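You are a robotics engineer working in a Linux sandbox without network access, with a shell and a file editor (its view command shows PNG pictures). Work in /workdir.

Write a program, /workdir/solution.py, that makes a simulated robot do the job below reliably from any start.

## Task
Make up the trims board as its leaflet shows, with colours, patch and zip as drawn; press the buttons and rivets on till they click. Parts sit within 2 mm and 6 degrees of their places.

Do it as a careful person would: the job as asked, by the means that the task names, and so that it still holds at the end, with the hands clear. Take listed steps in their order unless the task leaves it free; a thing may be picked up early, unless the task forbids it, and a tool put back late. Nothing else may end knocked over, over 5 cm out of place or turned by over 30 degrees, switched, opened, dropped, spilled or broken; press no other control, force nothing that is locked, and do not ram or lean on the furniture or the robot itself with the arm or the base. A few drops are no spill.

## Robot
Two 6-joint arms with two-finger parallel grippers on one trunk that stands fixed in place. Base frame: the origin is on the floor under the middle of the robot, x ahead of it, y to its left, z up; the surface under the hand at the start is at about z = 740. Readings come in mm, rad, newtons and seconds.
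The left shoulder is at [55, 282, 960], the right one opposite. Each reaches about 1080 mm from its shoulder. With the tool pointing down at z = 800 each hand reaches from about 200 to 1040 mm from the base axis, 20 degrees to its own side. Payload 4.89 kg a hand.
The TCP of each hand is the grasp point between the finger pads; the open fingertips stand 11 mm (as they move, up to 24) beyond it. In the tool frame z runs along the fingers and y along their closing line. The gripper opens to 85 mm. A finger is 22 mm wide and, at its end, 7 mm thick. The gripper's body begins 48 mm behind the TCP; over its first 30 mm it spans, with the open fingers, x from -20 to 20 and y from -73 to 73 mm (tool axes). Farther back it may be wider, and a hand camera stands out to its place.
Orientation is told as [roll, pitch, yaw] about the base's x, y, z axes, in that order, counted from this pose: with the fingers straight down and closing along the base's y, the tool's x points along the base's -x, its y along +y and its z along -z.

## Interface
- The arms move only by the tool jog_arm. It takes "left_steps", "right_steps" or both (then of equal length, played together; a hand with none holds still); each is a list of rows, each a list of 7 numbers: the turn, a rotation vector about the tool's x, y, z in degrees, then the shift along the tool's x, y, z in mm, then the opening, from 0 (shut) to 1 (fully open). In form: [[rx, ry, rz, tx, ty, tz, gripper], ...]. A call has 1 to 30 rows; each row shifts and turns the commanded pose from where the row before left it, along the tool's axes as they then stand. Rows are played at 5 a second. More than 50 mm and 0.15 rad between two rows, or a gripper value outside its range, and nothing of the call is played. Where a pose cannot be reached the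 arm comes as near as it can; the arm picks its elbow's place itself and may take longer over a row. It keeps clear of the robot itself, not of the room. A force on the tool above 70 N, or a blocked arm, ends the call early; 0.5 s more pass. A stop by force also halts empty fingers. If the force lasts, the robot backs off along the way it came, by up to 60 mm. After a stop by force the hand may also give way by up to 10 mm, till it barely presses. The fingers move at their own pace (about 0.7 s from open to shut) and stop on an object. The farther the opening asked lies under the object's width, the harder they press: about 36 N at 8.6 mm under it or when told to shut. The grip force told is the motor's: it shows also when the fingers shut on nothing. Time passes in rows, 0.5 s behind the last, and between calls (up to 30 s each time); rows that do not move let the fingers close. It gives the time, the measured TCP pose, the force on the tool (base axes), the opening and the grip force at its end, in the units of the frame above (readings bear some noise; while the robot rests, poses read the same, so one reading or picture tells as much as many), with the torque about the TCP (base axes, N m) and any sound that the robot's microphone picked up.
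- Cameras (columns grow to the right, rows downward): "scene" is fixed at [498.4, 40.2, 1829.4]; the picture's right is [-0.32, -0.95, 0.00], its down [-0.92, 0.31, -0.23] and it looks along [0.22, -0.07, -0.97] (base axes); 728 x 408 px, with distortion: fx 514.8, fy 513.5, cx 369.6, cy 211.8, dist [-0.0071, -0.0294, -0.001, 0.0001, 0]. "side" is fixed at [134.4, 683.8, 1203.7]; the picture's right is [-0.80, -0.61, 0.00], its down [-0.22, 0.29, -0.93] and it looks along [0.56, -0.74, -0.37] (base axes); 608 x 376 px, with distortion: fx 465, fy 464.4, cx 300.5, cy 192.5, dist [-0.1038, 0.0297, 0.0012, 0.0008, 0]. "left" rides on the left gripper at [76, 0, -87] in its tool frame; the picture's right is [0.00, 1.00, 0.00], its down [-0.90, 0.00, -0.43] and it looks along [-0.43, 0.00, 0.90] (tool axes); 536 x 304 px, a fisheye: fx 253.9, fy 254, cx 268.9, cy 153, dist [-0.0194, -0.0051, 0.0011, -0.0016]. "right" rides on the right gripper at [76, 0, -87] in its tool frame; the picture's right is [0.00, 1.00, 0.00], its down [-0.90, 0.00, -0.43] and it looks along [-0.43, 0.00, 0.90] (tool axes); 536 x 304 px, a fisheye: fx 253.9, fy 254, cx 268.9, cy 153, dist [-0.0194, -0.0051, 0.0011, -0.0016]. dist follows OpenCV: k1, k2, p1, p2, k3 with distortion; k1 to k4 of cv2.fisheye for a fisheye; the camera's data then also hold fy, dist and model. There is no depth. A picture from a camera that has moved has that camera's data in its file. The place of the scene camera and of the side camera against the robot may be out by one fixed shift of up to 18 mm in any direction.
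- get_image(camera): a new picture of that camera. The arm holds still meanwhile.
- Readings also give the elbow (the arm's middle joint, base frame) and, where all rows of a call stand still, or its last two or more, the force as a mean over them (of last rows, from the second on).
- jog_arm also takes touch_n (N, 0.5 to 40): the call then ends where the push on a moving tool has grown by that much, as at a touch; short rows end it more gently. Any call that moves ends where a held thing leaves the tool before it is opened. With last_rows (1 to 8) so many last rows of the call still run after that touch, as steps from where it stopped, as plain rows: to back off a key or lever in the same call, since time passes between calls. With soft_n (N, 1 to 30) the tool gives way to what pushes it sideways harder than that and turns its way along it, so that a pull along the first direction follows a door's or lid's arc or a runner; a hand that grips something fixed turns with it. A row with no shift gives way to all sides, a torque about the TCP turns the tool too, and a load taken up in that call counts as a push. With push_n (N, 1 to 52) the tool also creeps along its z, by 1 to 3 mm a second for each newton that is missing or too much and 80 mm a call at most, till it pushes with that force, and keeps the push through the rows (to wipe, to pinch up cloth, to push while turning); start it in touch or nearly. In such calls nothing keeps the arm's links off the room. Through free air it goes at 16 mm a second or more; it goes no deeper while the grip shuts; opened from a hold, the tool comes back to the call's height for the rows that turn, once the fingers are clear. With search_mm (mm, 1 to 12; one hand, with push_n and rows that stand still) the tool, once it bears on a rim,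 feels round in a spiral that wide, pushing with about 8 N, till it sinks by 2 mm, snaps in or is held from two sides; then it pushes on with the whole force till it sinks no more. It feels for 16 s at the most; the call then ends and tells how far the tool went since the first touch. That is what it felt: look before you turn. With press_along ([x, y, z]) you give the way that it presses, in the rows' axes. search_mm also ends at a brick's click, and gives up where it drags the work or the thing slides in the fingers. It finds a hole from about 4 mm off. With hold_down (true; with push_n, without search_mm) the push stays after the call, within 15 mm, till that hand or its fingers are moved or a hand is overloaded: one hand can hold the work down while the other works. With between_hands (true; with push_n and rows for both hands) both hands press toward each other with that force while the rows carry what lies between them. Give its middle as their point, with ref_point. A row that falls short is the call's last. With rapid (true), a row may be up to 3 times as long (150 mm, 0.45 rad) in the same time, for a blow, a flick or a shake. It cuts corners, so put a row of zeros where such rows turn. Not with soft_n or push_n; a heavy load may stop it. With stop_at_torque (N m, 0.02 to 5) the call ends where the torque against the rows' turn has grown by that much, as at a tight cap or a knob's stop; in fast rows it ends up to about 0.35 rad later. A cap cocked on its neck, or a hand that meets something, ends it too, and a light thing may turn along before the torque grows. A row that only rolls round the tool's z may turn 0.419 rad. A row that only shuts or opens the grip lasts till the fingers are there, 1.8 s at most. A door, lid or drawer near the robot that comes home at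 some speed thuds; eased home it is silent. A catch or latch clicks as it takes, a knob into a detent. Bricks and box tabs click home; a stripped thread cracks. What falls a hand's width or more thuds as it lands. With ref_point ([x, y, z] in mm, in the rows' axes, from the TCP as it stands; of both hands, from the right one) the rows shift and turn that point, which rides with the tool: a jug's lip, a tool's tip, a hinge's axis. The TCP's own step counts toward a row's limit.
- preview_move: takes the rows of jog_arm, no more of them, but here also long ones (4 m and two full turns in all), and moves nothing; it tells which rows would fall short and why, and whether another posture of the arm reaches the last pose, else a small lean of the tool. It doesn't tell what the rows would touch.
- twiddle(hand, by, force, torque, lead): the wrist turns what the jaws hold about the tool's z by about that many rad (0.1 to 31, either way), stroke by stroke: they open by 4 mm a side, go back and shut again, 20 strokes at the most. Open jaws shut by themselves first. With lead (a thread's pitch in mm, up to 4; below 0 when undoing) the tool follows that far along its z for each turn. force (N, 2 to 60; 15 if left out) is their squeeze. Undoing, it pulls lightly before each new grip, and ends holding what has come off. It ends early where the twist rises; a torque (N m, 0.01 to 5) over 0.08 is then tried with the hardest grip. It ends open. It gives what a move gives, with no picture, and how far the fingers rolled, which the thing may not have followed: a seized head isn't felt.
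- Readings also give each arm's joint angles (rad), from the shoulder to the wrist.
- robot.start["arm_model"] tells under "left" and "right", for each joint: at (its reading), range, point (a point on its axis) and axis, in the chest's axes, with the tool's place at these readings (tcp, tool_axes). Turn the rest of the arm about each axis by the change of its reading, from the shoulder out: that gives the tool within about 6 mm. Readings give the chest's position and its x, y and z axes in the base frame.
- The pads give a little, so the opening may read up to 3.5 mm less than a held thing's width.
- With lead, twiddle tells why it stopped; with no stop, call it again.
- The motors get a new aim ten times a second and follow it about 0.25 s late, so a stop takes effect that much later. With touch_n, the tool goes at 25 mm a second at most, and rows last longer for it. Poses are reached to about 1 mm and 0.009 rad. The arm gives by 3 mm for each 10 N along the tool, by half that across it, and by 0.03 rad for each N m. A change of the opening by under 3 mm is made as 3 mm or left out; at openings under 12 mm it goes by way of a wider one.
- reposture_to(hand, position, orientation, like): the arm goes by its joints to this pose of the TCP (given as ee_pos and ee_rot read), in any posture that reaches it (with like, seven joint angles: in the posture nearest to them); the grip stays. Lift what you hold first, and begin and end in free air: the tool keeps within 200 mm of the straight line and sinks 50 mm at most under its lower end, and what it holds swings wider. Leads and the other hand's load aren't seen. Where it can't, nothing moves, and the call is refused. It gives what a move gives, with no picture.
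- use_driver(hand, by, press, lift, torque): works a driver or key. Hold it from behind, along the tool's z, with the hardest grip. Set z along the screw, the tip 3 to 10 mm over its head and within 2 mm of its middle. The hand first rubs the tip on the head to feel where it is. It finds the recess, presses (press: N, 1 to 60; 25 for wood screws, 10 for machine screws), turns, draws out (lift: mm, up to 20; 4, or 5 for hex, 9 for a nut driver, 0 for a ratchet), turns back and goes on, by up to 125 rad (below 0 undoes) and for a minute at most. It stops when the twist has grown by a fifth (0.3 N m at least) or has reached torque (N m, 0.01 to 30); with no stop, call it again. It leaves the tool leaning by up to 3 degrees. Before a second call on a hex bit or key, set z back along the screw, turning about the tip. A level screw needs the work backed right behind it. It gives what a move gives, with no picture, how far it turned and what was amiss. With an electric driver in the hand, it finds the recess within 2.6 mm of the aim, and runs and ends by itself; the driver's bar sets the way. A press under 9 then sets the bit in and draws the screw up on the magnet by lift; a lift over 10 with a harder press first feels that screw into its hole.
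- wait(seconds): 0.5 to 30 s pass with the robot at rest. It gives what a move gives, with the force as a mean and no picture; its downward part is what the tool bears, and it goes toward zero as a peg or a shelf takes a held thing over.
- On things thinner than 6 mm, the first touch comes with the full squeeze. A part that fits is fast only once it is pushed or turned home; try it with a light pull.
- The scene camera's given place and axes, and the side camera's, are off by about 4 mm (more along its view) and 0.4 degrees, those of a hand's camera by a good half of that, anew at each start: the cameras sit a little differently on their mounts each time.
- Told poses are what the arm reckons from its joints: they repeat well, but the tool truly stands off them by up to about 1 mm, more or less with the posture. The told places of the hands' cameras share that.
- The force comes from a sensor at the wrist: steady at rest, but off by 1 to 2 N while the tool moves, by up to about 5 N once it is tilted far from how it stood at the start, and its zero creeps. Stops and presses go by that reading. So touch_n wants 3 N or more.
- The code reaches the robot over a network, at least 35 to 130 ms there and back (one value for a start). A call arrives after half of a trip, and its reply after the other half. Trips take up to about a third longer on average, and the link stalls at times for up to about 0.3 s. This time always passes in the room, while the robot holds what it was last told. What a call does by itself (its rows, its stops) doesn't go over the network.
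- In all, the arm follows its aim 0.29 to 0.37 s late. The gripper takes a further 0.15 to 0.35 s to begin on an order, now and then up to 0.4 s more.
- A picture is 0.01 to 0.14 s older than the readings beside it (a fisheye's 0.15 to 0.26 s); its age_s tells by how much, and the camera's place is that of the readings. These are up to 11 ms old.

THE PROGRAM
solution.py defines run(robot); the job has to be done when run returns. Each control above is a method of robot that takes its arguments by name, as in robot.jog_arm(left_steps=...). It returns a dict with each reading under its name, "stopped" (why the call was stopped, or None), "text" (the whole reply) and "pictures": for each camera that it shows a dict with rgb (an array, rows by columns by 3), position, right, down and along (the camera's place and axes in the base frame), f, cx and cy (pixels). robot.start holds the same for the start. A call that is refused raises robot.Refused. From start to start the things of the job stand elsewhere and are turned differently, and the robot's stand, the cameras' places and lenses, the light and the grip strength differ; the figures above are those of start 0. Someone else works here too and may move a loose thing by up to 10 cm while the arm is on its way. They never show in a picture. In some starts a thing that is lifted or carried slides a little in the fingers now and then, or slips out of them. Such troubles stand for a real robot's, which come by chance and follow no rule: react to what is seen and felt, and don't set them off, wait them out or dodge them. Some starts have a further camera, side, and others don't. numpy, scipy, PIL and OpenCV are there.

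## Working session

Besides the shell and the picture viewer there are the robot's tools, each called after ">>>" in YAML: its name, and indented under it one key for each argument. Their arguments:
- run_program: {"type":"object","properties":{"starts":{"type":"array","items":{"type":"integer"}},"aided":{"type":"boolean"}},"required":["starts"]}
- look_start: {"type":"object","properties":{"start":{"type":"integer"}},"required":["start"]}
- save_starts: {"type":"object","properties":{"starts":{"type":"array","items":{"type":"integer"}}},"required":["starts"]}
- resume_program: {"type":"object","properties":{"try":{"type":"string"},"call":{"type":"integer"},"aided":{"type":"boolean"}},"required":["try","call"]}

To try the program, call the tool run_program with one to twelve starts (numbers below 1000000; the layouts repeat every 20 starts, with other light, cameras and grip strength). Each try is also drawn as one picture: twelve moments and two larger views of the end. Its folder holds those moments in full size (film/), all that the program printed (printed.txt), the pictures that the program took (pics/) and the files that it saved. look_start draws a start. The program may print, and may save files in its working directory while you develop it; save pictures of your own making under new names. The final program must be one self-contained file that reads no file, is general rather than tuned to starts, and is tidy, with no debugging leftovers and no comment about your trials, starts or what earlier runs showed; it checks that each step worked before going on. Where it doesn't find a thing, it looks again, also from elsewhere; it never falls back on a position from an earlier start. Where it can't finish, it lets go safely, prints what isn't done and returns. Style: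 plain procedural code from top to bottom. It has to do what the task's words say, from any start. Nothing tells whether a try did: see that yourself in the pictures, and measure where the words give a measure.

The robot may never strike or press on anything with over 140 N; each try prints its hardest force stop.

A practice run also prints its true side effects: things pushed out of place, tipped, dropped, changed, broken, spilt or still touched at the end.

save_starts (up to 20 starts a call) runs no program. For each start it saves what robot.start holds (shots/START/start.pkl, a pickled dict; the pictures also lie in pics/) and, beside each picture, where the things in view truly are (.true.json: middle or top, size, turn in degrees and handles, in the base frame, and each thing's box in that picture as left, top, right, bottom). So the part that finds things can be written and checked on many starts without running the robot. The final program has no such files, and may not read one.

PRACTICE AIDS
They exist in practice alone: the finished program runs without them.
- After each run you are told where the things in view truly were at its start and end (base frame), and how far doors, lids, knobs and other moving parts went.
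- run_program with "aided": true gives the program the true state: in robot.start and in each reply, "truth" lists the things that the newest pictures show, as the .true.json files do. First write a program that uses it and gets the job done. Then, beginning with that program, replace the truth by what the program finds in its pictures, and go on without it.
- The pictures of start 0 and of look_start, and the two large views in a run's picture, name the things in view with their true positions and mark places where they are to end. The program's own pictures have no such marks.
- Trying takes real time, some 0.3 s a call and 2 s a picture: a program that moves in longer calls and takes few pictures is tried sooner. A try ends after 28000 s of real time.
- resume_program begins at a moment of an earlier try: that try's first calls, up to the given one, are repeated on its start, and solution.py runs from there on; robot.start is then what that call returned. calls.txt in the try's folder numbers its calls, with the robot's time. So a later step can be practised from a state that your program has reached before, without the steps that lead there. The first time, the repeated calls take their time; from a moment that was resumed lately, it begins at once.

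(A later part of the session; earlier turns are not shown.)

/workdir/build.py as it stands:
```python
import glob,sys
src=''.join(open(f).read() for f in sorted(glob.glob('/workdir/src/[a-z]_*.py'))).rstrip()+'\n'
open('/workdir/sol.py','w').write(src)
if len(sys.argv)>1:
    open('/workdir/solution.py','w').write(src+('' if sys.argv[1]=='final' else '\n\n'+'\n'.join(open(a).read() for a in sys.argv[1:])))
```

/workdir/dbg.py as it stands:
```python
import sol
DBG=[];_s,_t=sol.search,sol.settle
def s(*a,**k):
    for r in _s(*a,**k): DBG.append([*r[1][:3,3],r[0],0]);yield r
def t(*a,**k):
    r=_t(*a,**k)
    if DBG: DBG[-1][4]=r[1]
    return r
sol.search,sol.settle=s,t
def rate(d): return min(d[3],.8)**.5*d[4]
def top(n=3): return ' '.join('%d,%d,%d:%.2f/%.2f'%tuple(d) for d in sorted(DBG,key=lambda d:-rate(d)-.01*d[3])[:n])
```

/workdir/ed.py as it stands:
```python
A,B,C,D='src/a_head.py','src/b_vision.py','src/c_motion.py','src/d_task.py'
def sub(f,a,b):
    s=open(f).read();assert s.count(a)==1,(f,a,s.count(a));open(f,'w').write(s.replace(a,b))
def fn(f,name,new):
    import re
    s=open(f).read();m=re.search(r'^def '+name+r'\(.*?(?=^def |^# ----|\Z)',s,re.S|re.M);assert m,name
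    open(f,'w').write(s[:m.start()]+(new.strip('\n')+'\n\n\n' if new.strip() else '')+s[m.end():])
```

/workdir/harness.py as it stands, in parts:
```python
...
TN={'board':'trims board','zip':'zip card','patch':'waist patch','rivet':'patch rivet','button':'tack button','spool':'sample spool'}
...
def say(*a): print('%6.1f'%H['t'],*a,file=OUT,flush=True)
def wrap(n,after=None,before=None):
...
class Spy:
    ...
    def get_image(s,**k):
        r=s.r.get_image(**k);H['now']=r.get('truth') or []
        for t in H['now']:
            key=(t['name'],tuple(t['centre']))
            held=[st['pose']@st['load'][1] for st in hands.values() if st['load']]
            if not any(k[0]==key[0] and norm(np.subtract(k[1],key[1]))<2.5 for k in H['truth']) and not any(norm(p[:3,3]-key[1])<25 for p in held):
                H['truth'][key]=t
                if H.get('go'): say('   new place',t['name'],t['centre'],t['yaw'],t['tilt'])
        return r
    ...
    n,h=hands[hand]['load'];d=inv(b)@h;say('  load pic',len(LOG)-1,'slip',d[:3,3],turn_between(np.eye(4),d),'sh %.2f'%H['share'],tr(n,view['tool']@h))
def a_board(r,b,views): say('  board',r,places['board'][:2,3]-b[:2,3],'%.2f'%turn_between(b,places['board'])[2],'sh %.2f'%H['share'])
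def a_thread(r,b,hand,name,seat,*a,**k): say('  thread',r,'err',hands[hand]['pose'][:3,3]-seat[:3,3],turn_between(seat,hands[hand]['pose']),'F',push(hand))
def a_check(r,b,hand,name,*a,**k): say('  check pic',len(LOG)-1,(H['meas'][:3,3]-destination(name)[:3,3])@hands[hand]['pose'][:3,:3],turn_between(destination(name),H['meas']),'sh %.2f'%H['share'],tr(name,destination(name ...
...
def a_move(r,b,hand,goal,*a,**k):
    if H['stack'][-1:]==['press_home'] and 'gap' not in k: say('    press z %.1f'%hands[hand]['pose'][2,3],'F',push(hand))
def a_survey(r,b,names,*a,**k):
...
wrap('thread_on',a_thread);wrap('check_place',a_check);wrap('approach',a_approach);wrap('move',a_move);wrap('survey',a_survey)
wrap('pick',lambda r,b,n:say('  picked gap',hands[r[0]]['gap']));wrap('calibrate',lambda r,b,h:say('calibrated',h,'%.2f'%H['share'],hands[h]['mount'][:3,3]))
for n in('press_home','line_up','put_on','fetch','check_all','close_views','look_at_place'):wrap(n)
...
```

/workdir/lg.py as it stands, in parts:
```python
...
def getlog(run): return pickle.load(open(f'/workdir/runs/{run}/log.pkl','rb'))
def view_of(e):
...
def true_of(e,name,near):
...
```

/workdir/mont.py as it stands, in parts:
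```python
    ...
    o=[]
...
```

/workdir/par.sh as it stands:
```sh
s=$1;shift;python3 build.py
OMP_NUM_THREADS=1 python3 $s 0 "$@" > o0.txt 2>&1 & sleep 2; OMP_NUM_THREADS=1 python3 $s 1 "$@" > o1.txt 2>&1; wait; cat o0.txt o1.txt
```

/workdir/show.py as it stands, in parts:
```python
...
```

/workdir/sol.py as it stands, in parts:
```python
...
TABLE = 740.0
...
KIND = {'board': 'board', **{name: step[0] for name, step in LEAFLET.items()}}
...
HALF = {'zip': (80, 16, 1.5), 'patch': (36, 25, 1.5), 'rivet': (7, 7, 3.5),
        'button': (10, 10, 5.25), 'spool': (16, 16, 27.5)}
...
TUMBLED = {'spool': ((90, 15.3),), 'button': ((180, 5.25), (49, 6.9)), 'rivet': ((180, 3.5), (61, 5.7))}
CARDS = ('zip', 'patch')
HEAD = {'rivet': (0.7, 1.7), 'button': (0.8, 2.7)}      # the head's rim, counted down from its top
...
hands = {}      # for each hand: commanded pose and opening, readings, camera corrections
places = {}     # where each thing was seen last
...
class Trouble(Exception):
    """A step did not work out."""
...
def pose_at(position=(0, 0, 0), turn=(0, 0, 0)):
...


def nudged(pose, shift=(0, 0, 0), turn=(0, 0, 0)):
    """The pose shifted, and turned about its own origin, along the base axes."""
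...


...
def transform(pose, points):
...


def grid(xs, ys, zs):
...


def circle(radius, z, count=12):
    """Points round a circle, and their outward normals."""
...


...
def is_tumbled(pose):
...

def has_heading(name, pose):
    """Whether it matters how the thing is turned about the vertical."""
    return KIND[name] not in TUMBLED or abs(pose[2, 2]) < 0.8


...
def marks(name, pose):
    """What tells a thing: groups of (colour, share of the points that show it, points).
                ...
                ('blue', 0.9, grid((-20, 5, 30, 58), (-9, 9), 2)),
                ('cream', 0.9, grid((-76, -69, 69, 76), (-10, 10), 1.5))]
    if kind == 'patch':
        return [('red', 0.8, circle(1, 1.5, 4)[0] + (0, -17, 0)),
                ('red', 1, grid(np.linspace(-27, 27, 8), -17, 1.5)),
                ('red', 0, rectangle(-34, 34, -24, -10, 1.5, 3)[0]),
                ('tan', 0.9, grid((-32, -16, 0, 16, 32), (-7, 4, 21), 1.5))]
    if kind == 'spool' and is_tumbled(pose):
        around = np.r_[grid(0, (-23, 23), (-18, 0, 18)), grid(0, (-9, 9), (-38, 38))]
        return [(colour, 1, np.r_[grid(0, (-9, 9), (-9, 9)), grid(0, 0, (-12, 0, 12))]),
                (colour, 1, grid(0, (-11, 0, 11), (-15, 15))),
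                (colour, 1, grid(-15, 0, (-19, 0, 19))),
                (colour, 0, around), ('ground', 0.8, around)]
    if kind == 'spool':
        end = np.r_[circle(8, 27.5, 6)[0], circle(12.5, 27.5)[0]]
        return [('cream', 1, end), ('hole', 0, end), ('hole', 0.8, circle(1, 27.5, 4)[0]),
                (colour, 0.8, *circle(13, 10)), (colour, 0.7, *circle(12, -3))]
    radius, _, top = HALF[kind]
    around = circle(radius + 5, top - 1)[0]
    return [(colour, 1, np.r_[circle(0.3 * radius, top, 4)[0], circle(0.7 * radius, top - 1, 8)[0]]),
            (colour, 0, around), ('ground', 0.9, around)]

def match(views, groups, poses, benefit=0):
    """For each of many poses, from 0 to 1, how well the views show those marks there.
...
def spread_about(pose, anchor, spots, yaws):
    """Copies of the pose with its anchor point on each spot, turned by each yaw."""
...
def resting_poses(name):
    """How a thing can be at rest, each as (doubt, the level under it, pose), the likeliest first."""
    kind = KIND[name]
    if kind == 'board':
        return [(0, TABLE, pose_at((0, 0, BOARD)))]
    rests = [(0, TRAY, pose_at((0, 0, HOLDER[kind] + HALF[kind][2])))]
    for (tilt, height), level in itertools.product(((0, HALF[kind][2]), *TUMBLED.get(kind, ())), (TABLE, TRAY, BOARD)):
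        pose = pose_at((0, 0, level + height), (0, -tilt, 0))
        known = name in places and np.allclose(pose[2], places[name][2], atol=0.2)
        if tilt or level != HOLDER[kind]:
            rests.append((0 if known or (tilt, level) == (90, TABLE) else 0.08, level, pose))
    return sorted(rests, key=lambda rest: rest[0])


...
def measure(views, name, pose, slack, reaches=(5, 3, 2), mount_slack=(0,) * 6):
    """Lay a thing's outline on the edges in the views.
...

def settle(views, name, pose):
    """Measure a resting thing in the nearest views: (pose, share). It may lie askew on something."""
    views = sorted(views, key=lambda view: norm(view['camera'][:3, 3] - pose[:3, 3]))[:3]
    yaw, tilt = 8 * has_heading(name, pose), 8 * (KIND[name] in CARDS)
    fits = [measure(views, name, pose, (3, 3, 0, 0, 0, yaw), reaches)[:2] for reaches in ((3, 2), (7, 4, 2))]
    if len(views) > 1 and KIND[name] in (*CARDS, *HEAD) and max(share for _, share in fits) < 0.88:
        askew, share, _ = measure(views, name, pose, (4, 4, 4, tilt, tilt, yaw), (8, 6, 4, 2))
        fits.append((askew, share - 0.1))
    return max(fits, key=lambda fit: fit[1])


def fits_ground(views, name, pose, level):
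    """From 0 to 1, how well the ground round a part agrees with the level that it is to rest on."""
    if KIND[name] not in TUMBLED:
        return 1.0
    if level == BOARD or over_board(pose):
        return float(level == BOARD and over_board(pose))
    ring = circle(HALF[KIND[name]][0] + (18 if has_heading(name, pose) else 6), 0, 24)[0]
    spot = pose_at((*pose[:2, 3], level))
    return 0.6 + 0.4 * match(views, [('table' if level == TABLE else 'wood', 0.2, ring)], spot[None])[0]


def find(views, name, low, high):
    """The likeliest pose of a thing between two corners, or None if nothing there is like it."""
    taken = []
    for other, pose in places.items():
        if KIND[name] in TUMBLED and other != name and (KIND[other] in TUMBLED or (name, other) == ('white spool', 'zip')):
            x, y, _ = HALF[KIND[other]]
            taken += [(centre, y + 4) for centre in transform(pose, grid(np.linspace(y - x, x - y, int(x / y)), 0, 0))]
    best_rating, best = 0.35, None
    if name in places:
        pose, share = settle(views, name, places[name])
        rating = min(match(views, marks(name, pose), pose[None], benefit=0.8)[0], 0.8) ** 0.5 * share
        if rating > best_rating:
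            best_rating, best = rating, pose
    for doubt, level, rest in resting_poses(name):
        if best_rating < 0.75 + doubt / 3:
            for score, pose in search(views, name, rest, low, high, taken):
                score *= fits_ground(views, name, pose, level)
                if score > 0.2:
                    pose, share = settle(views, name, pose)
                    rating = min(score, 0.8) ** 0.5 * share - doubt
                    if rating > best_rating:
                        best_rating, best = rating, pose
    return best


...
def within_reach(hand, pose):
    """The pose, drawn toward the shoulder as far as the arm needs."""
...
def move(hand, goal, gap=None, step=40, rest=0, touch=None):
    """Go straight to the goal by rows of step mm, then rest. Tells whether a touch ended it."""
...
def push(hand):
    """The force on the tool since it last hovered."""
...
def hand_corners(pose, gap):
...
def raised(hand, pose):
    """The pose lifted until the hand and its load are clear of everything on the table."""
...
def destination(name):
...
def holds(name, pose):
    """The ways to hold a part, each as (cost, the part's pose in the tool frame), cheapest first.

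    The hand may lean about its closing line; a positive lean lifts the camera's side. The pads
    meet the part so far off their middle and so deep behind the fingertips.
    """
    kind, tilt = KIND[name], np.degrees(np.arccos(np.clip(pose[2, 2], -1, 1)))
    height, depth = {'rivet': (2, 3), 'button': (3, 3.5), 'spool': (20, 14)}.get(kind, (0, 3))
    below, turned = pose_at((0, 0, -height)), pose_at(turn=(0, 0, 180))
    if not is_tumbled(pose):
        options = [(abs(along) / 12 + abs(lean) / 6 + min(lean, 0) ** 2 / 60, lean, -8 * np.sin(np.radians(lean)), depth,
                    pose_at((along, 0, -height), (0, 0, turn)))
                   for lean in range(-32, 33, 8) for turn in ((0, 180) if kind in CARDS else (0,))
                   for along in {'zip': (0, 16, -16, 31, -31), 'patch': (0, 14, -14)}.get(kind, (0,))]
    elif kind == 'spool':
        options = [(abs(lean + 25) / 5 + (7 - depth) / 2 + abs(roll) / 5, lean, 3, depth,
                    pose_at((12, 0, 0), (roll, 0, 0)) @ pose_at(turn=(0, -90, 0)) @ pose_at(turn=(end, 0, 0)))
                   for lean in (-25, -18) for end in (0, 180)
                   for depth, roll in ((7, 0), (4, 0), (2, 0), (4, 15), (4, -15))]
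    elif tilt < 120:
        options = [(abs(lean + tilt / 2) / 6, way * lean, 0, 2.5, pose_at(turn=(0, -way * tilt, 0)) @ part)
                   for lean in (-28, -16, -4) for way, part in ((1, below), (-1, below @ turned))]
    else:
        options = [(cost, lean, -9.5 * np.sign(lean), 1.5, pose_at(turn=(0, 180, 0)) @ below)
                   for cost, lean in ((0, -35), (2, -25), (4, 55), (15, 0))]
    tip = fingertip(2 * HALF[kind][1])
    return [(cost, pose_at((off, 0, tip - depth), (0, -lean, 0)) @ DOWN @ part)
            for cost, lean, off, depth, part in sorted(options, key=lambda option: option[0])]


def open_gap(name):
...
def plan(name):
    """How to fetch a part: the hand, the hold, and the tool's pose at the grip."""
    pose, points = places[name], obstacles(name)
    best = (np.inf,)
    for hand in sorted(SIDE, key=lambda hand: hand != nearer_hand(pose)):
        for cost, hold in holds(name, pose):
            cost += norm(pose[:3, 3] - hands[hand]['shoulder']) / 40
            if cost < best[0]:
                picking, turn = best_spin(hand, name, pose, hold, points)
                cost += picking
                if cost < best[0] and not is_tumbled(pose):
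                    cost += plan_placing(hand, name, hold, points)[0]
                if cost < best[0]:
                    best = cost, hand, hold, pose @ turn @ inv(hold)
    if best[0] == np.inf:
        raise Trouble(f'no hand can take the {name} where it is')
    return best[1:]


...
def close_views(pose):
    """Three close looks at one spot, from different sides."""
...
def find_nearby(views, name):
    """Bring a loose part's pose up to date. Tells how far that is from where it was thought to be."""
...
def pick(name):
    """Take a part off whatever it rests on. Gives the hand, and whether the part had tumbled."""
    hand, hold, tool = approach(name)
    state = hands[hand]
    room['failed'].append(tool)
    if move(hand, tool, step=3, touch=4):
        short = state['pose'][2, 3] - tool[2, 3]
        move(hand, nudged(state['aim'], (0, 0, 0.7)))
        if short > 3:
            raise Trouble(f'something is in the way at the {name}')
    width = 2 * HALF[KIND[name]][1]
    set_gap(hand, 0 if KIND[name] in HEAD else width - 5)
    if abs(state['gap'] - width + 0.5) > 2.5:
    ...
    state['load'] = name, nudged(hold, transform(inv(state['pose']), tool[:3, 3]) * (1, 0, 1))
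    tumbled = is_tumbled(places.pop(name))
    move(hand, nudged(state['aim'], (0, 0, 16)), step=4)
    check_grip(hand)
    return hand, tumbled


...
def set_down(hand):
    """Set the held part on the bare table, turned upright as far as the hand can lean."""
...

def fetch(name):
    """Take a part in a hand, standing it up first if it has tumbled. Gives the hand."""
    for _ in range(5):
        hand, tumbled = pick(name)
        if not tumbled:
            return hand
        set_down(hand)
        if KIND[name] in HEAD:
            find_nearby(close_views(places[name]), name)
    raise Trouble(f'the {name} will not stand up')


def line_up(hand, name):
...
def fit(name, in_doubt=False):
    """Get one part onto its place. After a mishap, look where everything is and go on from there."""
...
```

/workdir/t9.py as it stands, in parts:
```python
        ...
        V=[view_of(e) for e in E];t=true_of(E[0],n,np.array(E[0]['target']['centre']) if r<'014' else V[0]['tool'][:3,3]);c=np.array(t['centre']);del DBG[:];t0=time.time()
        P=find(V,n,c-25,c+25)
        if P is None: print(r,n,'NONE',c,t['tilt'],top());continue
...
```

>>> run_program:
  starts: [8,10,13,17]
  aided: true

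```text
start 8: the program ran to its end; ended at 748 s after 488 calls; force stops 0; side effects: none; picture: runs/016_start8/film.png
truly, at the start (base frame, mm): trims board middle [721.0, -77.0, 761.0], turned 171.0 degrees; sample spool middle [861.0, -444.0, 775.0], turned 104.0 degrees; sample spool middle [918.0, -287.0, 767.0], turned 48.0 degrees; sample spool middle [809.0, -422.0, 775.0], turned 111.0 degrees; waist patch middle [793.0, 113.0, 758.0], turned -83.0 degrees; zip card middle [762.0, -438.0, 761.0], turned -83.0 degrees; tack button middle [885.0, 148.0, 761.0], turned -83.0 degrees; tack button middle [874.0, 248.0, 761.0], turned -83.0 degrees; tack button middle [891.0, 99.0, 761.0], turned -83.0 degrees; tack button middle [879.0, 198.0, 761.0], turned -83.0 degrees; patch rivet middle [779.0, 237.0, 759.0], turned -83.0 degrees; patch rivet middle [784.0, 192.0, 759.0], turned -83.0 degrees; button board middle [827.0, 167.0, 749.0], turned -83.0 degrees; spool board middle [806.0, -432.0, 750.0], turned -83.0 degrees
truly, at the end (base frame, mm): trims board middle [721.0, -77.0, 761.0], turned 171.0 degrees; sample spool middle [809.0, -148.0, 781.0], turned 79.0 degrees; sample spool middle [751.0, -139.0, 781.0], turned -11.0 degrees; sample spool middle [790.0, -373.0, 763.0], turned 31.0 degrees; waist patch middle [642.0, -20.0, 755.0], turned 171.0 degrees; zip card middle [760.0, -81.0, 758.0], turned 172.0 degrees; tack button middle [833.0, -35.0, 759.0], turned -69.0 degrees; tack button middle [791.0, -29.0, 759.0], turned -50.0 degrees; tack button middle [750.0, -23.0, 759.0], turned -53.0 degrees; tack button middle [708.0, -17.0, 759.0], turned -52.0 degrees; patch rivet middle [615.0, -16.0, 761.0],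 turned 52.0 degrees; patch rivet middle [667.0, -24.0, 761.0], turned 48.0 degrees; spool board middle [806.0, -432.0, 750.0], turned -83.0 degrees
Looking again: the right hand lost its part.
Looking again: the green spool is not where it was.
Looking again: the green spool is not where it was.
Looking again: the green spool is not where it was.
Looking again: the green spool is not where it was.
Looking again: the green spool is not where it was.
Stopped: the green spool could not be put on.
Not done: green spool

start 10: the program ran to its end; ended at 490 s after 208 calls; force stops 0; side effects: none; picture: runs/016_start10/film.png
truly, at the start (base frame, mm): trims board middle [598.0, 40.0, 761.0], turned -2.0 degrees; sample spool middle [535.0, -265.0, 755.0], turned 95.0 degrees; sample spool middle [708.0, -203.0, 775.0], turned -111.0 degrees; sample spool middle [605.0, -124.0, 755.0], turned 173.0 degrees; waist patch middle [579.0, 246.0, 758.0], turned -91.0 degrees; zip card middle [641.0, -266.0, 761.0], turned -96.0 degrees; tack button middle [674.0, 269.0, 761.0], turned -91.0 degrees; tack button middle [677.0, 369.0, 761.0], turned -91.0 degrees; tack button middle [673.0, 219.0, 761.0], turned -91.0 degrees; tack button middle [675.0, 319.0, 761.0], turned -91.0 degrees; patch rivet middle [582.0, 371.0, 759.0], turned -91.0 degrees; patch rivet middle [581.0, 326.0, 759.0], turned -91.0 degrees; button board middle [620.0, 295.0, 749.0], turned -91.0 degrees; spool board middle [686.0, -271.0, 750.0], turned -96.0 degrees; trims board leaflet middle [911.0, -208.0, 873.0], turned -90.0 degrees
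truly, at the end (base frame, mm): trims board middle [598.0, 40.0, 761.0], turned -2.0 degrees; sample spool middle [535.0, -265.0, 755.0], turned 95.0 degrees; sample spool middle [708.0, -203.0, 775.0], turned -111.0 degrees; sample spool middle [605.0, -124.0, 755.0], turned 173.0 degrees; waist patch middle [685.0, 12.0, 760.0], turned 7.0 degrees; zip card middle [558.0, 39.0, 758.0], turned -2.0 degrees; tack button middle [674.0, 269.0, 761.0], turned -91.0 degrees; tack button middle [677.0, 369.0, 761.0], turned -91.0 degrees; tack button middle [673.0, 219.0, 761.0], turned -91.0 degrees; tack button middle [675.0, 319.0, 761.0], turned -91.0 degrees; patch rivet middle [582.0, 371.0, 759.0], turned -91.0 degrees; patch rivet middle [581.0, 326.0, 759.0], turned -91.0 degrees; button board middle [620.0, 295.0, 749.0], turned -91.0 degrees; spool board middle [686.0, -271.0, 750.0], turned -96.0 degrees
Looking again: the left hand lost its part.
Looking again: no hand can take the patch where it is.
Looking again: no hand can take the patch where it is.
Looking again: the fingers missed the patch.
Looking again: no hand can take the patch where it is.
Looking again: no hand can take the patch where it is.
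Stopped: the patch could not be put on.
Not done: patch, first rivet, second rivet, gold button, silver button, black button, red button, yellow spool, white spool, green spool

start 13: the program ran to its end; ended at 619 s after 350 calls; force stops 0; side effects: none; picture: runs/016_start13/film.png
truly, at the start (base frame, mm): trims board middle [562.0, 75.0, 761.0], turned -23.0 degrees; sample spool middle [701.0, -313.0, 775.0], turned 164.0 degrees; sample spool middle [623.0, -111.0, 755.0], turned 3.0 degrees; sample spool middle [569.0, -129.0, 767.0], turned -25.0 degrees; waist patch middle [615.0, 300.0, 758.0], turned -84.0 degrees; zip card middle [568.0, -253.0, 761.0], turned -88.0 degrees; tack button middle [707.0, 335.0, 761.0], turned -84.0 degrees; tack button middle [696.0, 434.0, 761.0], turned -84.0 degrees; tack button middle [712.0, 285.0, 761.0], turned -84.0 degrees; tack button middle [702.0, 385.0, 761.0], turned -84.0 degrees; patch rivet middle [602.0, 424.0, 759.0], turned -84.0 degrees; patch rivet middle [607.0, 379.0, 759.0], turned -84.0 degrees; spool board middle [613.0, -252.0, 750.0], turned -88.0 degrees; button board middle [650.0, 354.0, 749.0], turned -84.0 degrees; trims board leaflet middle [909.0, -149.0, 873.0], turned -91.0 degrees; tension bar leaflet middle [904.0, 295.0, 873.0], turned -90.0 degrees
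truly, at the end (base frame, mm): trims board middle [563.0, 75.0, 761.0], turned -23.0 degrees; sample spool middle [495.0, 166.0, 781.0], turned -80.0 degrees; sample spool middle [548.0, 142.0, 781.0], turned 180.0 degrees; sample spool middle [602.0, 120.0, 781.0], turned 1.0 degrees; waist patch middle [625.0, -1.0, 755.0], turned -23.0 degrees; zip card middle [525.0, 88.0, 758.0], turned -24.0 degrees; tack button middle [443.0, 62.0, 759.0], turned 113.0 degrees; tack button middle [482.0, 46.0, 759.0], turned 113.0 degrees; tack button middle [520.0, 29.0, 759.0], turned 113.0 degrees; tack button middle [559.0, 13.0, 759.0], turned -147.0 degrees; patch rivet middle [649.0, -11.0, 761.0], turned -110.0 degrees; patch rivet middle [601.0, 9.0, 761.0], turned -137.0 degrees; button board middle [649.0, 355.0, 749.0], turned -84.0 degrees; spool board middle [613.0, -252.0, 750.0], turned -88.0 degrees
The trims board is made up.

start 17: the program ran to its end; ended at 749 s after 423 calls; force stops 0; side effects: none; picture: runs/016_start17/film.png
truly, at the start (base frame, mm): trims board middle [803.0, 32.0, 761.0], turned -166.0 degrees; sample spool middle [879.0, -396.0, 755.0], turned 165.0 degrees; sample spool middle [949.0, -112.0, 755.0], turned -4.0 degrees; sample spool middle [898.0, -223.0, 775.0], turned 131.0 degrees; waist patch middle [778.0, 254.0, 758.0], turned -100.0 degrees; zip card middle [799.0, -237.0, 761.0], turned -99.0 degrees; tack button middle [876.0, 263.0, 761.0], turned -100.0 degrees; tack button middle [893.0, 361.0, 761.0], turned -100.0 degrees; tack button middle [868.0, 213.0, 761.0], turned -100.0 degrees; tack button middle [885.0, 312.0, 761.0], turned -100.0 degrees; patch rivet middle [799.0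, 377.0, 759.0], turned -100.0 degrees; patch rivet middle [792.0, 332.0, 759.0], turned -100.0 degrees; spool board middle [844.0, -244.0, 750.0], turned -99.0 degrees; button board middle [826.0, 296.0, 749.0], turned -100.0 degrees
truly, at the end (base frame, mm): trims board middle [802.0, 32.0, 761.0], turned -166.0 degrees; sample spool middle [879.0, -396.0, 755.0], turned 165.0 degrees; sample spool middle [949.0, -112.0, 755.0], turned -4.0 degrees; sample spool middle [898.0, -223.0, 775.0], turned 131.0 degrees; waist patch middle [708.0, 54.0, 755.0], turned -166.0 degrees; zip card middle [841.0, 43.0, 758.0], turned -166.0 degrees; tack button middle [890.0, 114.0, 759.0], turned -66.0 degrees; tack button middle [849.0, 104.0, 759.0], turned -44.0 degrees; tack button middle [808.0, 93.0, 759.0], turned -45.0 degrees; tack button middle [768.0, 83.0, 759.0], turned -44.0 degrees; patch rivet middle [682.0, 48.0, 761.0], turned 84.0 degrees; patch rivet middle [732.0, 61.0, 761.0], turned 45.0 degrees
Looking again: the yellow spool is not where it was.
Looking again: the yellow spool is not where it was.
Looking again: the yellow spool is not where it was.
Looking again: the yellow spool is not where it was.
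Looking again: the yellow spool is not where it was.
Looking again: the yellow spool is not where it was.
Stopped: the yellow spool could not be put on.
Not done: yellow spool, white spool, green spool
```

```bash
cd /workdir && sed -n '/== green/,$p' runs/016_start8/dev.txt | head -30; echo; sed -n '/== patch/,$p' runs/016_start10/dev.txt | head -40; echo; sed -n '/== yellow/,$p' runs/016_start17/dev.txt | head -16
```

```text
 461.0 == green spool
 467.9   approach pic 71 right [ 0.  0. -0.] sh 0.96 true-est [-0.35 -0.5  -0.5 ] z 775.0 tilt 0
 474.9   picked gap 30.8
 478.5     ['line_up', 'move'] ['stopped in row 10 (right hand): the held thing left the tool; the commanded pose is now the measured']
 478.5 TROUBLE move the right hand lost its part pic 71
 481.8    new place sample spool [790.0, -373.0, 763.0] 31.0 90
 486.0   board True [0.1 0.4] 0.03 sh 0.99
 486.0   NOT seated green spool sh 0.12 pic 74
 501.2 survey pic 78 []
 520.9   nearby moved 20.0 pic 83 true-est [-10.6   16.69  -0.3 ] z 763.0 tilt 90 zz 0.00
 526.8   nearby moved 7.0 pic 85 true-est [-7.25 11.81 -0.3 ] z 763.0 tilt 90 zz 0.00
 530.8 TROUBLE find_nearby the green spool is not where it was pic 86
 539.7   board True [ 0.01 -0.33] -0.06 sh 0.99
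 539.7   NOT seated green spool sh 0.09 pic 89
 564.2 survey pic 97 []
 586.2   nearby moved 19.0 pic 102 true-est [-10.08  15.81  -0.3 ] z 763.0 tilt 90 zz 0.00
 589.1   nearby moved 19.0 pic 103 true-est [ 0.   -0.29 -0.3 ] z 763.0 tilt 90 zz 0.00
 593.9 TROUBLE find_nearby the green spool is not where it was pic 105
 602.8   board True [0.   0.15] 0.02 sh 0.99
 602.8   NOT seated green spool sh 0.08 pic 108
 617.9 survey pic 112 []
 638.0   nearby moved 18.7 pic 117 true-est [-9.95 15.48 -0.3 ] z 763.0 tilt 90 zz 0.00
 640.9   nearby moved 7.2 pic 118 true-est [-5.66  9.66 -0.3 ] z 763.0 tilt 90 zz 0.00
 643.8 TROUBLE find_nearby the green spool is not where it was pic 119
 652.6   board True [0.14 0.01] 0.04 sh 0.94
 652.6   NOT seated green spool sh 0.08 pic 122
 668.0 survey pic 126 []
 687.6 TROUBLE find_nearby the green spool is not where it was pic 131
 696.5   board True [-0.2   0.11] -0.03 sh 1.00
 696.5   NOT seated green spool sh 0.09 pic 134

 108.1 == patch
 121.7   approach pic 20 left [  0.     0.   -91.11] sh 0.39 true-est [ 0.05  0.04 -0.5 ] z 758.0 tilt 0
 129.2   picked gap 49.9
 133.6     ['line_up', 'move'] ['stopped in row 12 (left hand): the held thing left the tool; the commanded pose is now the measured ']
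 133.6 TROUBLE move the left hand lost its part pic 20
 142.8    new place waist patch [684.0, 14.0, 760.0] 7.0 8
 147.3   board True [-0.23 -0.88] 0.01 sh 0.98
 147.3   NOT seated patch sh 0.10 pic 23
 162.0 survey pic 27 ['patch off 3']
 194.3 TROUBLE approach no hand can take the patch where it is pic 30
 208.7   board True [-0.21  0.09] -0.08 sh 0.99
 208.7   NOT seated patch sh 0.08 pic 33
 217.8    new place topstitch cone [1110.0, -245.0, 798.0] -90.0 0
 234.2 survey pic 41 []
 272.9 TROUBLE approach no hand can take the patch where it is pic 44
 287.2   board True [-0.02  0.1 ] -0.01 sh 0.98
 287.2   NOT seated patch sh 0.09 pic 47
 302.0 survey pic 51 []
 336.4   approach pic 56 left [-10.1    0.87   7.03] sh 0.92 true-est [-0.52  0.56 -0.5 ] z 760.0 tilt 8
 343.1 TROUBLE pick the fingers missed the patch pic 56
 356.4   board True [0.14 0.01] 0.06 sh 0.98
 356.4   NOT seated patch sh 0.11 pic 59
 371.2 survey pic 63 ['patch off 5']
 405.9 TROUBLE approach no hand can take the patch where it is pic 66
 420.4   board True [-0.05  0.02] -0.01 sh 0.99
 420.4   NOT seated patch sh 0.15 pic 69
 445.5 survey pic 77 []
 484.1 TROUBLE approach no hand can take the patch where it is pic 80
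 484.1 TROUBLE fit the patch could not be put on pic 80
 490.0 END cpu 197 pics 81 ['black button', 'first rivet', 'gold button', 'green spool', 'patch', 'red button', 'second rivet', 'silver button', 'white spool', 'yellow spool']

 433.6 == yellow spool
 445.9    new place looper spring [865.0, -328.0, 446.0] -90.0 0
 445.9    new place tension knob [955.0, -328.0, 447.0] -90.0 0
 445.9 TROUBLE find_nearby the yellow spool is not where it was pic 61
 460.1   board True [-0.13 -0.15] 0.09 sh 0.99
 460.1   NOT seated yellow spool sh 0.06 pic 64
 476.2 survey pic 68 []
 485.2    new place topstitch cone [1310.0, -350.0, 798.0] -90.0 0
 487.5    new place topstitch cone [1310.0, -245.0, 798.0] -90.0 0
 497.2 TROUBLE find_nearby the yellow spool is not where it was pic 73
 511.4   board True [0.   0.08] -0.08 sh 1.00
 511.4   NOT seated yellow spool sh 0.07 pic 76
 538.3 survey pic 84 []
 564.6   nearby moved 18.5 pic 89 true-est [ -4.82 -16.69  -0.3 ] z 755.0 tilt 90 zz 0.00
 571.2 TROUBLE find_nearby the yellow spool is not where it was pic 91
 585.4   board True [-0.05 -0.02] 0.08 sh 0.99
```

```bash
cd /workdir && rm -f v/a.png; python3 show.py 3 0 1 016_8:82,83,86 016_17:61,73,89 016_10:20,29,56
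```

```text
(no output)
```

View /workdir/v/a.png

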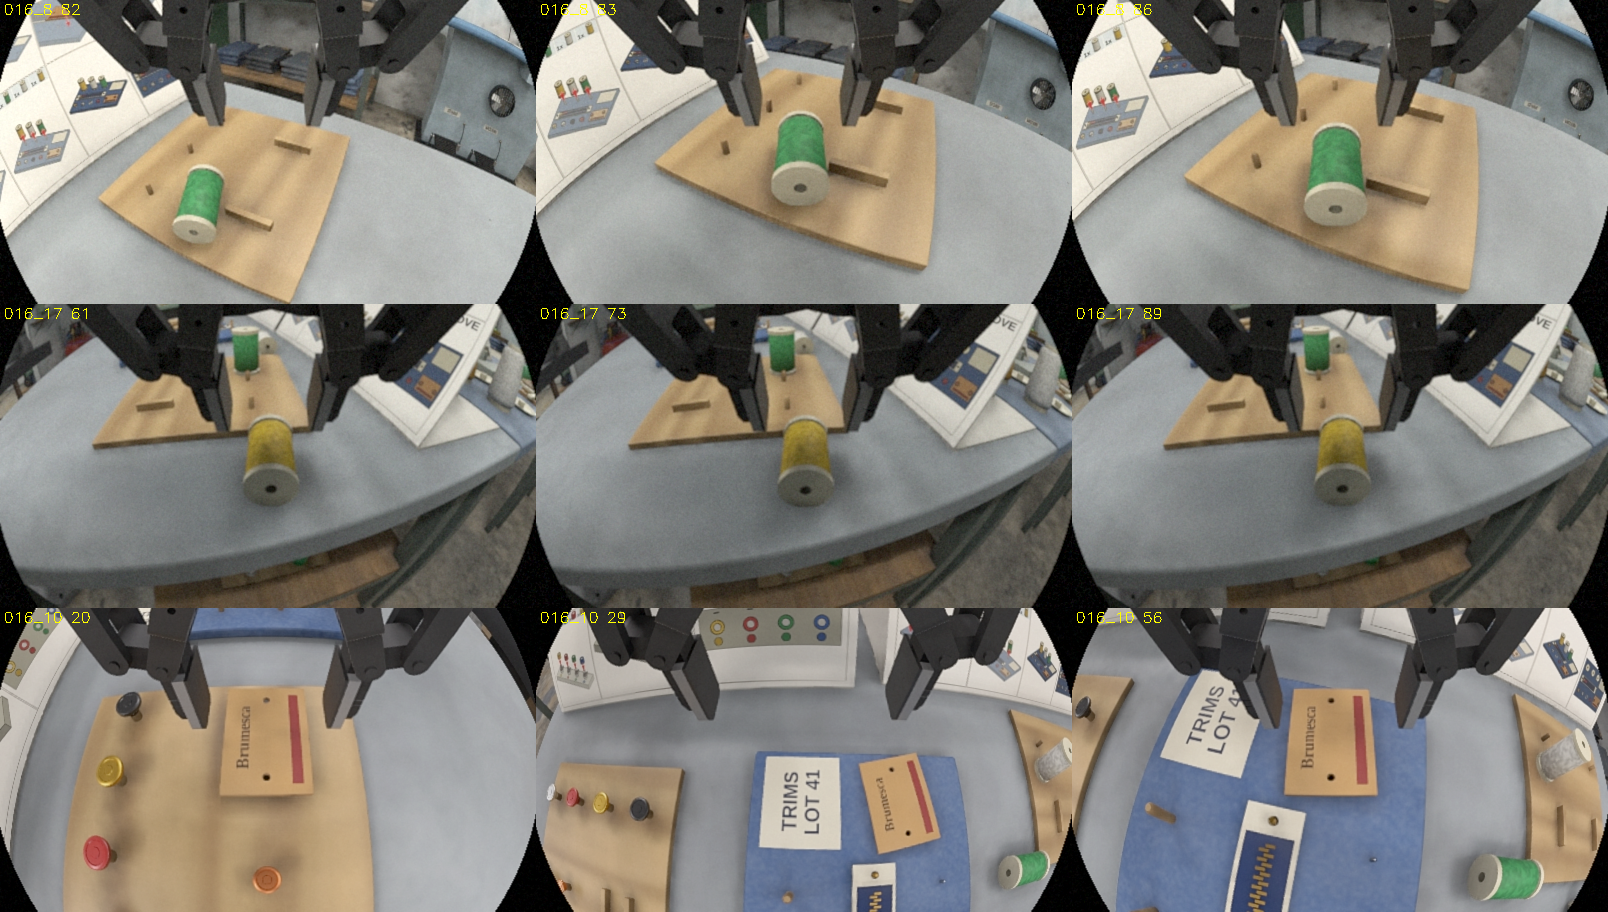

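```bash
cd /workdir && ls runs/016_start10 runs/016_start10/film | head -30; head -c 600 runs/016_start10/calls.txt; echo; awk '{print substr($0,1,260)}' runs/016_start10/calls.txt | grep -n -E " (33[6-9]|34[0-5])(\.[0-9])? ?s" | head; cat > t.py <<'E'
from lg import *
L=getlog('016_start10')
for i in (31,45,56,57,67):
    e=L[i];P=e['places'].get('patch');print(i,e['stack'],P[:3,3],P[:3,2],true_of(e,'patch',P[:3,3]))
E
python3 t.py
```

```text
runs/016_start10:
calls.txt
dev.txt
film
film.png
log.pkl
pics
printed.txt
solution.py

runs/016_start10/film:
00_0s.png
01_20s.png
02_41s.png
03_80s.png
04_101s.png
05_122s.png
06_147s.png
07_200s.png
08_268s.png
09_324s.png
10_401s.png
11_490s.png
1 2.8 s jog_arm
2 2.9 s get_image
3 5.6 s jog_arm
4 5.7 s get_image
5 9.8 s jog_arm
6 12.4 s jog_arm
7 16.2 s jog_arm
8 16.3 s get_image
9 20.1 s jog_arm
10 20.2 s get_image
11 24.1 s jog_arm
12 24.2 s get_image
13 25.3 s jog_arm
14 28.9 s jog_arm
15 32.7 s jog_arm
16 32.8 s get_image
17 36.7 s jog_arm
18 36.8 s get_image
19 40.7 s jog_arm
20 40.9 s get_image
21 44.8 s jog_arm
22 44.9 s get_image
23 47.5 s jog_arm
24 47.7 s get_image
25 48.7 s jog_arm
26 50.7 s jog_arm
27 54.1 s jog_arm
28 54.2 s get_image
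29 56.8 s jog_arm
30 57.0 s get_image
31 80.1 s jog_arm
32 80.2 s get_image
33 81.5 s jo
146:146 336.4 s jog_arm
147:147 336.6 s get_image
148:148 339.3 s jog_arm
149:149 341.1 s jog_arm
150:150 343.1 s jog_arm
151:151 344.3 s jog_arm
31 ['fit', 'look_at_place', 'close_views'] [685.06  13.14 759.05] [0.02 0.16 0.99] {'name': 'waist patch', 'centre': [684.0, 14.0, 760.0], 'size': [72.0, 50.0, 3.0], 'yaw': 7.0, 'tilt': 8, 'foot_top_z': [754.0, 765.0]}
45 ['fit', 'look_at_place', 'close_views'] [684.94  13.33 759.89] [0.02 0.18 0.98] {'name': 'waist patch', 'centre': [684.0, 14.0, 760.0], 'size': [72.0, 50.0, 3.0], 'yaw': 7.0, 'tilt': 8, 'foot_top_z': [754.0, 765.0]}
56 ['fit', 'fetch', 'pick', 'approach'] [684.75  13.55 760.5 ] [0.02 0.18 0.98] {'name': 'waist patch', 'centre': [684.0, 14.0, 760.0], 'size': [72.0, 50.0, 3.0], 'yaw': 7.0, 'tilt': 8, 'foot_top_z': [754.0, 765.0]}
57 ['fit', 'look_at_place', 'close_views'] [684.52  13.44 760.5 ] [0.02 0.18 0.98] {'name': 'waist patch', 'centre': [685.0, 12.0, 760.0], 'size': [72.0, 50.0, 3.0], 'yaw': 7.0, 'tilt': 8, 'foot_top_z': [754.0, 766.0]}
67 ['fit', 'look_at_place', 'close_views'] [685.64  11.31 758.89] [0.01 0.17 0.99] {'name': 'waist patch', 'centre': [685.0, 12.0, 760.0], 'size': [72.0, 50.0, 3.0], 'yaw': 7.0, 'tilt': 8, 'foot_top_z': [754.0, 766.0]}
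```

```bash
cd /workdir && python3 - <<'E'
from ed import *
sub(B,'''        around = np.r_[grid(0, (-23, 23), (-18, 0, 18)), grid(0, (-9, 9), (-38, 38))]
        return [(colour, 1, np.r_[grid(0, (-9, 9), (-9, 9)), grid(0, 0, (-12, 0, 12))]),
                (colour, 1, grid(0, (-11, 0, 11), (-15, 15))),
                (colour, 1, grid(-15, 0, (-19, 0, 19))),
                (colour, 0, around), ('ground', 0.8, around)]
''','''        around = np.r_[grid(0, (-23, 23), (-18, 0, 18)), grid(0, (-9, 9), (-38, 38))]
        thread = np.r_[circle(13, -18)[0], circle(13, 18)[0]]
        outward = [each / norm(each, axis=1)[:, None] for each in (around + (25, 0, 0), thread * (1, 1, 0))]
        return [(colour, 1, np.r_[grid(8, (-8, 8), (-9, 9)), grid(8, 0, (-12, 0, 12))]),
                (colour, 1, thread, outward[1]), (colour, 0, around, outward[0]), ('ground', 0.8, around, outward[0])]
''')
E
cat > t10.py <<'E'
from lg import *
from dbg import DBG,top,rate
# known-hypothesis rating in all approach views
for r in sorted(sum([glob.glob('runs/'+a) for a in sys.argv[2:]],[]))[int(sys.argv[1])::2]:
    r=r[5:];L=getlog(r);first={}
    for i,e in enumerate(L):
        n=e['name']
        if 'approach' not in e['stack'] or n not in e['places']: continue
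        v=view_of(e);P=places[n];t=true_of(e,n,P[:3,3])
        if t is None or norm(t['centre'][:2]-P[:2,3])>4: continue
        pose,share=settle([v],n,P);g=[match([v],[g],pose[None],.8)[0] for g in marks(n,pose)];rt=min(np.prod(g),.8)**.5*share
        err=norm(t['centre'][:2]-pose[:2,3])
        if rt<.75 or err>1.5: print(r,i,n,'lying'*int(is_tumbled(P)),'%.2f sh %.2f err %.1f'%(rt,share,err),np.array(g))
E
bash par.sh t10.py '01[0-6]*'; time bash par.sh t7.py '00[89]*' '01*'
```

```text
011_start0 15 zip  0.66 sh 0.74 err 0.5 [1.   1.   0.97]
011_start0 20 patch  0.73 sh 0.81 err 0.8 [1.   1.   0.96 1.  ]
011_start2 32 patch  0.73 sh 0.81 err 1.2 [1.   1.   0.96 1.  ]
011_start2 36 first rivet  0.88 sh 0.98 err 1.6 [1.   0.98 1.  ]
011_start2 37 first rivet  0.89 sh 1.00 err 1.6 [1.   0.99 1.  ]
011_start2 42 second rivet  0.84 sh 0.94 err 1.6 [1.   0.99 1.  ]
012_start3 15 yellow spool lying 0.43 sh 0.81 err 0.6 [0.43 0.82 1.   0.8 ]
012_start3 18 yellow spool lying 0.44 sh 0.83 err 0.9 [0.43 0.82 1.   0.8 ]
013_start7 15 zip  0.38 sh 0.51 err 0.6 [1.   1.   0.56]
013_start9 15 zip  0.48 sh 0.57 err 0.9 [1.   1.   0.71]
013_start9 25 patch  0.68 sh 0.76 err 0.9 [1.   1.   0.95 1.  ]
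014_start5 14 zip  0.89 sh 1.00 err 1.6 [0.8 1.  1. ]
014_start5 20 patch  0.70 sh 0.79 err 1.6 [1.   1.   0.96 1.  ]
014_start5 48 black button  0.58 sh 0.65 err 1.2 [1. 1. 1.]
014_start5 53 red button  0.58 sh 0.65 err 1.2 [1.   0.91 1.  ]
014_start5 67 green spool  0.68 sh 0.76 err 1.3 [1.   0.98 1.   1.   1.  ]
016_start13 20 patch  0.67 sh 0.75 err 1.0 [1.   1.   0.96 1.  ]
016_start13 66 white spool lying 0.61 sh 0.99 err 0.6 [1.   1.   0.44 0.86]
016_start13 68 white spool  0.01 sh 0.11 err 6.0 [0.21 0.93 0.08 1.   1.  ]
016_start8 20 patch  0.79 sh 0.89 err 1.7 [1.   1.   0.97 1.  ]
016_start8 42 silver button  0.89 sh 1.00 err 1.6 [1. 1. 1.]
016_start8 48 black button  0.88 sh 0.98 err 1.8 [1. 1. 1.]
016_start8 60 yellow spool  0.78 sh 0.87 err 1.5 [1.   0.97 1.   1.   1.  ]
016_start8 102 green spool lying 0.74 sh 0.83 err 0.5 [1.   0.84 1.   1.  ]
010_start5 20 patch  0.67 sh 0.75 err 1.0 [1.   1.   0.96 1.  ]
010_start5 61 yellow spool  0.36 sh 0.41 err 2.7 [1.   0.96 1.   0.94 1.  ]
011_start3 20 patch  0.77 sh 0.86 err 1.6 [1.   1.   0.96 1.  ]
011_start3 43 silver button  0.89 sh 1.00 err 1.5 [1. 1. 1.]
011_start5 20 patch  0.69 sh 0.78 err 1.4 [1.   1.   0.96 1.  ]
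012_start17 15 yellow spool lying 0.49 sh 0.93 err 1.4 [0.43 0.79 1.   0.8 ]
012_start17 17 yellow spool  0.42 sh 0.95 err 1.0 [1.   0.97 1.   0.21 1.  ]
012_start17 18 yellow spool  0.07 sh 1.00 err 1.0 [1.   0.96 1.   0.   1.  ]
013_start6 24 patch  0.68 sh 0.76 err 1.2 [1.   1.   0.94 1.  ]
013_start8 25 patch  0.73 sh 0.81 err 1.7 [1.   1.   0.97 1.  ]
013_start8 44 second rivet  0.75 sh 0.83 err 0.9 [0.99 0.98 1.  ]
014_start1 48 black button  0.61 sh 0.69 err 0.2 [1. 1. 1.]
014_start1 53 red button  0.60 sh 0.67 err 0.7 [1.  0.9 1. ]
015_start17 15 zip  0.67 sh 0.75 err 0.8 [1. 1. 1.]
016_start10 20 patch  0.69 sh 0.78 err 0.7 [1.   1.   0.97 1.  ]
016_start17 20 patch  0.67 sh 0.75 err 1.3 [1.   1.   0.93 1.  ]
009_start32 yellow spool 10 [921.0, -430.0, 755.0] 916,-427,763:0.84/0.89 918,-434,755:0.72/0.35 902,-418,755:0.21/0.19 5s
010_start5 gold button 9 [913.0, 212.0, 761.0] 917,207,754:0.72/0.75 910,210,761:0.66/0.61 919,206,746:0.66/0.57 2s
011_start5 gold button 9 [913.0, 212.0, 761.0] 916,206,754:0.72/0.87 910,209,761:0.69/0.67 914,210,753:0.71/0.65 3s
009_start31 patch 1 [646.0, 287.0, 758.0] 646,283,755:0.29/0.99 645,284,758:0.29/0.98 646,286,749:0.24/0.90 2s
009_start37 white spool 12 [949.0, -112.0, 755.0] 948,-100,755:0.70/0.52 943,-86,763:0.71/0.49 1010,359,775:0.47/0.53 25s
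real	5m23.209s
user	10m16.949s
sys	0m1.352s
```

```bash
cd /workdir && python3 - <<'E'
from ed import *
sub(B,"np.r_[grid(8, (-8, 8), (-9, 9)), grid(8, 0, (-12, 0, 12))]","np.r_[grid(10, (-7, 7), (-7, 7)), grid(12, 0, (-10, 0, 10))]")
fn(B,'settle','''
def settle(views, name, pose):
    """Measure a resting thing in the nearest views: (pose, share). It may lie askew on something."""
    kind = KIND[name]
    views = sorted(views, key=lambda view: norm(view['camera'][:3, 3] - pose[:3, 3]))[:3]
    yaw, tilt = 8 * has_heading(name, pose), 8 * (kind in CARDS)
    level, askew = (3, 3, 0, 0, 0, yaw), (4, 4, 4, tilt, tilt, yaw)
    tries = [(0, pose, level, (3, 2)), (0, pose, level, (7, 4, 2))]
    if kind in TUMBLED and yaw:
        anchor = marks(name, pose)[0][2].mean(0)
        turns = range(30, 360, 30) if kind in HEAD else (-15, 15)
        tries += [(0, start, level, (6, 4, 2)) for start in spread_about(pose, anchor, transform(pose, [anchor]), turns)]
    elif len(views) > 1 and kind in (*CARDS, *HEAD):
        tries.append((0.1, pose, askew, (8, 6, 4, 2)))
    best = pose, 0.0
    for doubt, start, slack, reaches in tries:
        if best[1] < 0.92:
            found, share, _ = measure(views, name, start, slack, reaches)
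            best = max(best, (found, share - doubt), key=lambda fit: fit[1])
    return best
''')
sub(B,"(90, TABLE) else 0.08, level","(90, TABLE) else 0.12, level")
sub(B,"if best_rating < 0.75 + doubt / 3:","if best_rating < 0.76:")
sub(A,'''def has_heading''','''def is_askew(pose):
    return pose[2, 2] < 0.998


def has_heading''')
sub(C,'''    if not is_tumbled(pose):
        options = [(abs(along) / 12 + abs(lean) / 6 + min(lean, 0) ** 2 / 60, lean, -8 * np.sin(np.radians(lean)), depth,
                    pose_at((along, 0, -height), (0, 0, turn)))
                   for lean in range(-32, 33, 8) for turn in ((0, 180) if kind in CARDS else (0,))
                   for along in {'zip': (0, 16, -16, 31, -31), 'patch': (0, 14, -14)}.get(kind, (0,))]
''','''    alongs = {'zip': (0, 16, -16, 31, -31), 'patch': (0, 14, -14, 24, -24)}.get(kind, (0,))
    if not is_askew(pose):
        options = [(abs(along) / 12 + abs(lean) / 6 + min(lean, 0) ** 2 / 60 + less, lean, -8 * np.sin(np.radians(lean)),
                    depth - less, pose_at((along, 0, -height), (0, 0, turn)))
                   for lean in range(-32, 33, 8) for along in alongs for less in (0, 2)
                   for turn in ((0, 180) if kind in CARDS else (0,))]
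    elif kind in CARDS:
        slant = pose_at(turn=(0, 0, -np.degrees(np.arctan2(pose[1, 0], pose[0, 0])))) @ nudged(pose, -pose[:3, 3])
        sunk = HALF[kind][1] * abs(slant[2, 1])
        options = [(abs(along) / 12 + abs(lean) / 3 + less / 2, lean, 0, sunk + 2.5 - less,
                    pose_at(turn=(0, 0, turn)) @ slant @ pose_at((along, 0, 0)))
                   for lean in (0, 16, -16) for along in alongs for less in (0, 2, 4) for turn in (0, 180)]
''')
sub(C,"if cost < best[0] and not is_tumbled(pose):","if cost < best[0] and not is_askew(pose):")
sub(D,"Gives the hand, and whether the part had tumbled.","Gives the hand, and whether the part lay askew.")
sub(D,"    tumbled = is_tumbled(places.pop(name))","    askew = is_askew(places.pop(name))")
sub(D,"    return hand, tumbled","    return hand, askew")
fn(D,'fetch','''
def fetch(name):
    """Take a part in a hand, after setting it straight on the table if it lay askew. Gives the hand."""
    for _ in range(5):
        hand, askew = pick(name)
        if not askew:
            return hand
        set_down(hand)
        if KIND[name] in HEAD:
            find_nearby(close_views(places[name]), name)
    raise Trouble(f'the {name} will not stand straight')
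''')
s=open('harness.py').read()
s=s.replace("wrap('pick',","wrap('set_gap',lambda r,b,h,g:say('  gap',hands[h]['gap'],'tip z %.1f'%hand_corners(hands[h]['pose'],hands[h]['gap'])[:,2].min(),'F',push(h)) if H['stack'][-1:]==['pick'] else None)\nwrap('pick',").replace("lambda r,b,n:say('  picked gap',hands[r[0]]['gap'])","None")
s=s.replace("if H.get('go'): say","if H.get('go') and t['name'] in TN.values(): say")
s=s.replace("def a_board(r,b,views): say(","def a_board(r,b,views):\n    if not r or H['share']<.85 or norm(places['board'][:2,3]-b[:2,3])>1.5: say(")
s=s.replace("and 'gap' not in k: say(","and 'gap' not in k and push(hand)[2]>32: say(")
open('harness.py','w').write(s)
E
cat > h_drop.py <<'E'
# practice of recovery: the harness itself lets each chosen part go once on its way
_line_up=line_up;DROPPED=set()
def line_up(hand,name):
    if name in DROPPED or name not in DROP: return _line_up(hand,name)
    DROPPED.add(name);st=hands[hand];rng=np.random.default_rng(int(abs(st['pose'][0,3])*100))
    a=raised(hand,st['aim']);move(hand,a)
    d=(destination(name)[:3,3]-a[:3,3])*(1,1,0);f=rng.uniform(.05,.95)
    move(hand,within_reach(hand,nudged(a,d*max(0,f-40/norm(d)))))
    st['load']=None
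    move(hand,within_reach(hand,nudged(a,d*f+20*d/norm(d))),gap=open_gap(name),step=20,rest=3)
    say('  LET GO');raise Trouble('practice')
E
sed -i 's/c-25,c+25/c-60,c+60/' t9.py; time bash par.sh t9.py | grep -E "!!|NONE|yaw"
```

```text
_start6 second rivet [-34.8  -6.3   0.5] tilt 0/180 806,150,757:0.51/1.00 841,157,757:0.35/0.95 803,152,757:0.44/0.76 !! 
013_start6 silver button NONE [767. 226. 745.] 0 817,158,759:0.32/0.31 780,171,745:0.35/0.29 779,175,753:0.25/0.30
_start6 black button [ 1.5  0.6 -1.8] tilt 0/23 841,196,745:0.60/0.90 841,196,753:0.61/0.69 841,196,753:0.47/0.75 !! 
_start1 red button [-0.3 -0.4 -0.1] tilt 49/49 561,266,746:0.79/0.72  yaw 10/-92
_start7 first rivet [ 0.  -0.7  1.5] tilt 0/11 781,65,751:0.71/0.78 782,63,753:0.59/0.63 787,64,745:0.57/0.58 !! 
013_start7 silver button NONE [743.  48. 745.] 180 748,83,746:0.23/0.40 778,-6,760:0.24/0.32 777,-5,759:0.24/0.29
_start9 silver button [-0.4  0.5 -6.4] tilt 0/180 715,94,754:0.77/0.66 713,93,761:0.97/0.64 713,95,753:0.98/0.62 !! 
014_start5 second rivet NONE [561. 309. 746.] 61 562,309,745:0.75/0.53 562,308,743:0.70/0.41 561,306,751:0.68/0.36
_start5 red button [-0.3 -0.  -0.1] tilt 49/49 561,267,746:0.79/0.63  yaw 20/-92
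real	0m21.412s
user	0m38.271s
sys	0m0.618s
```

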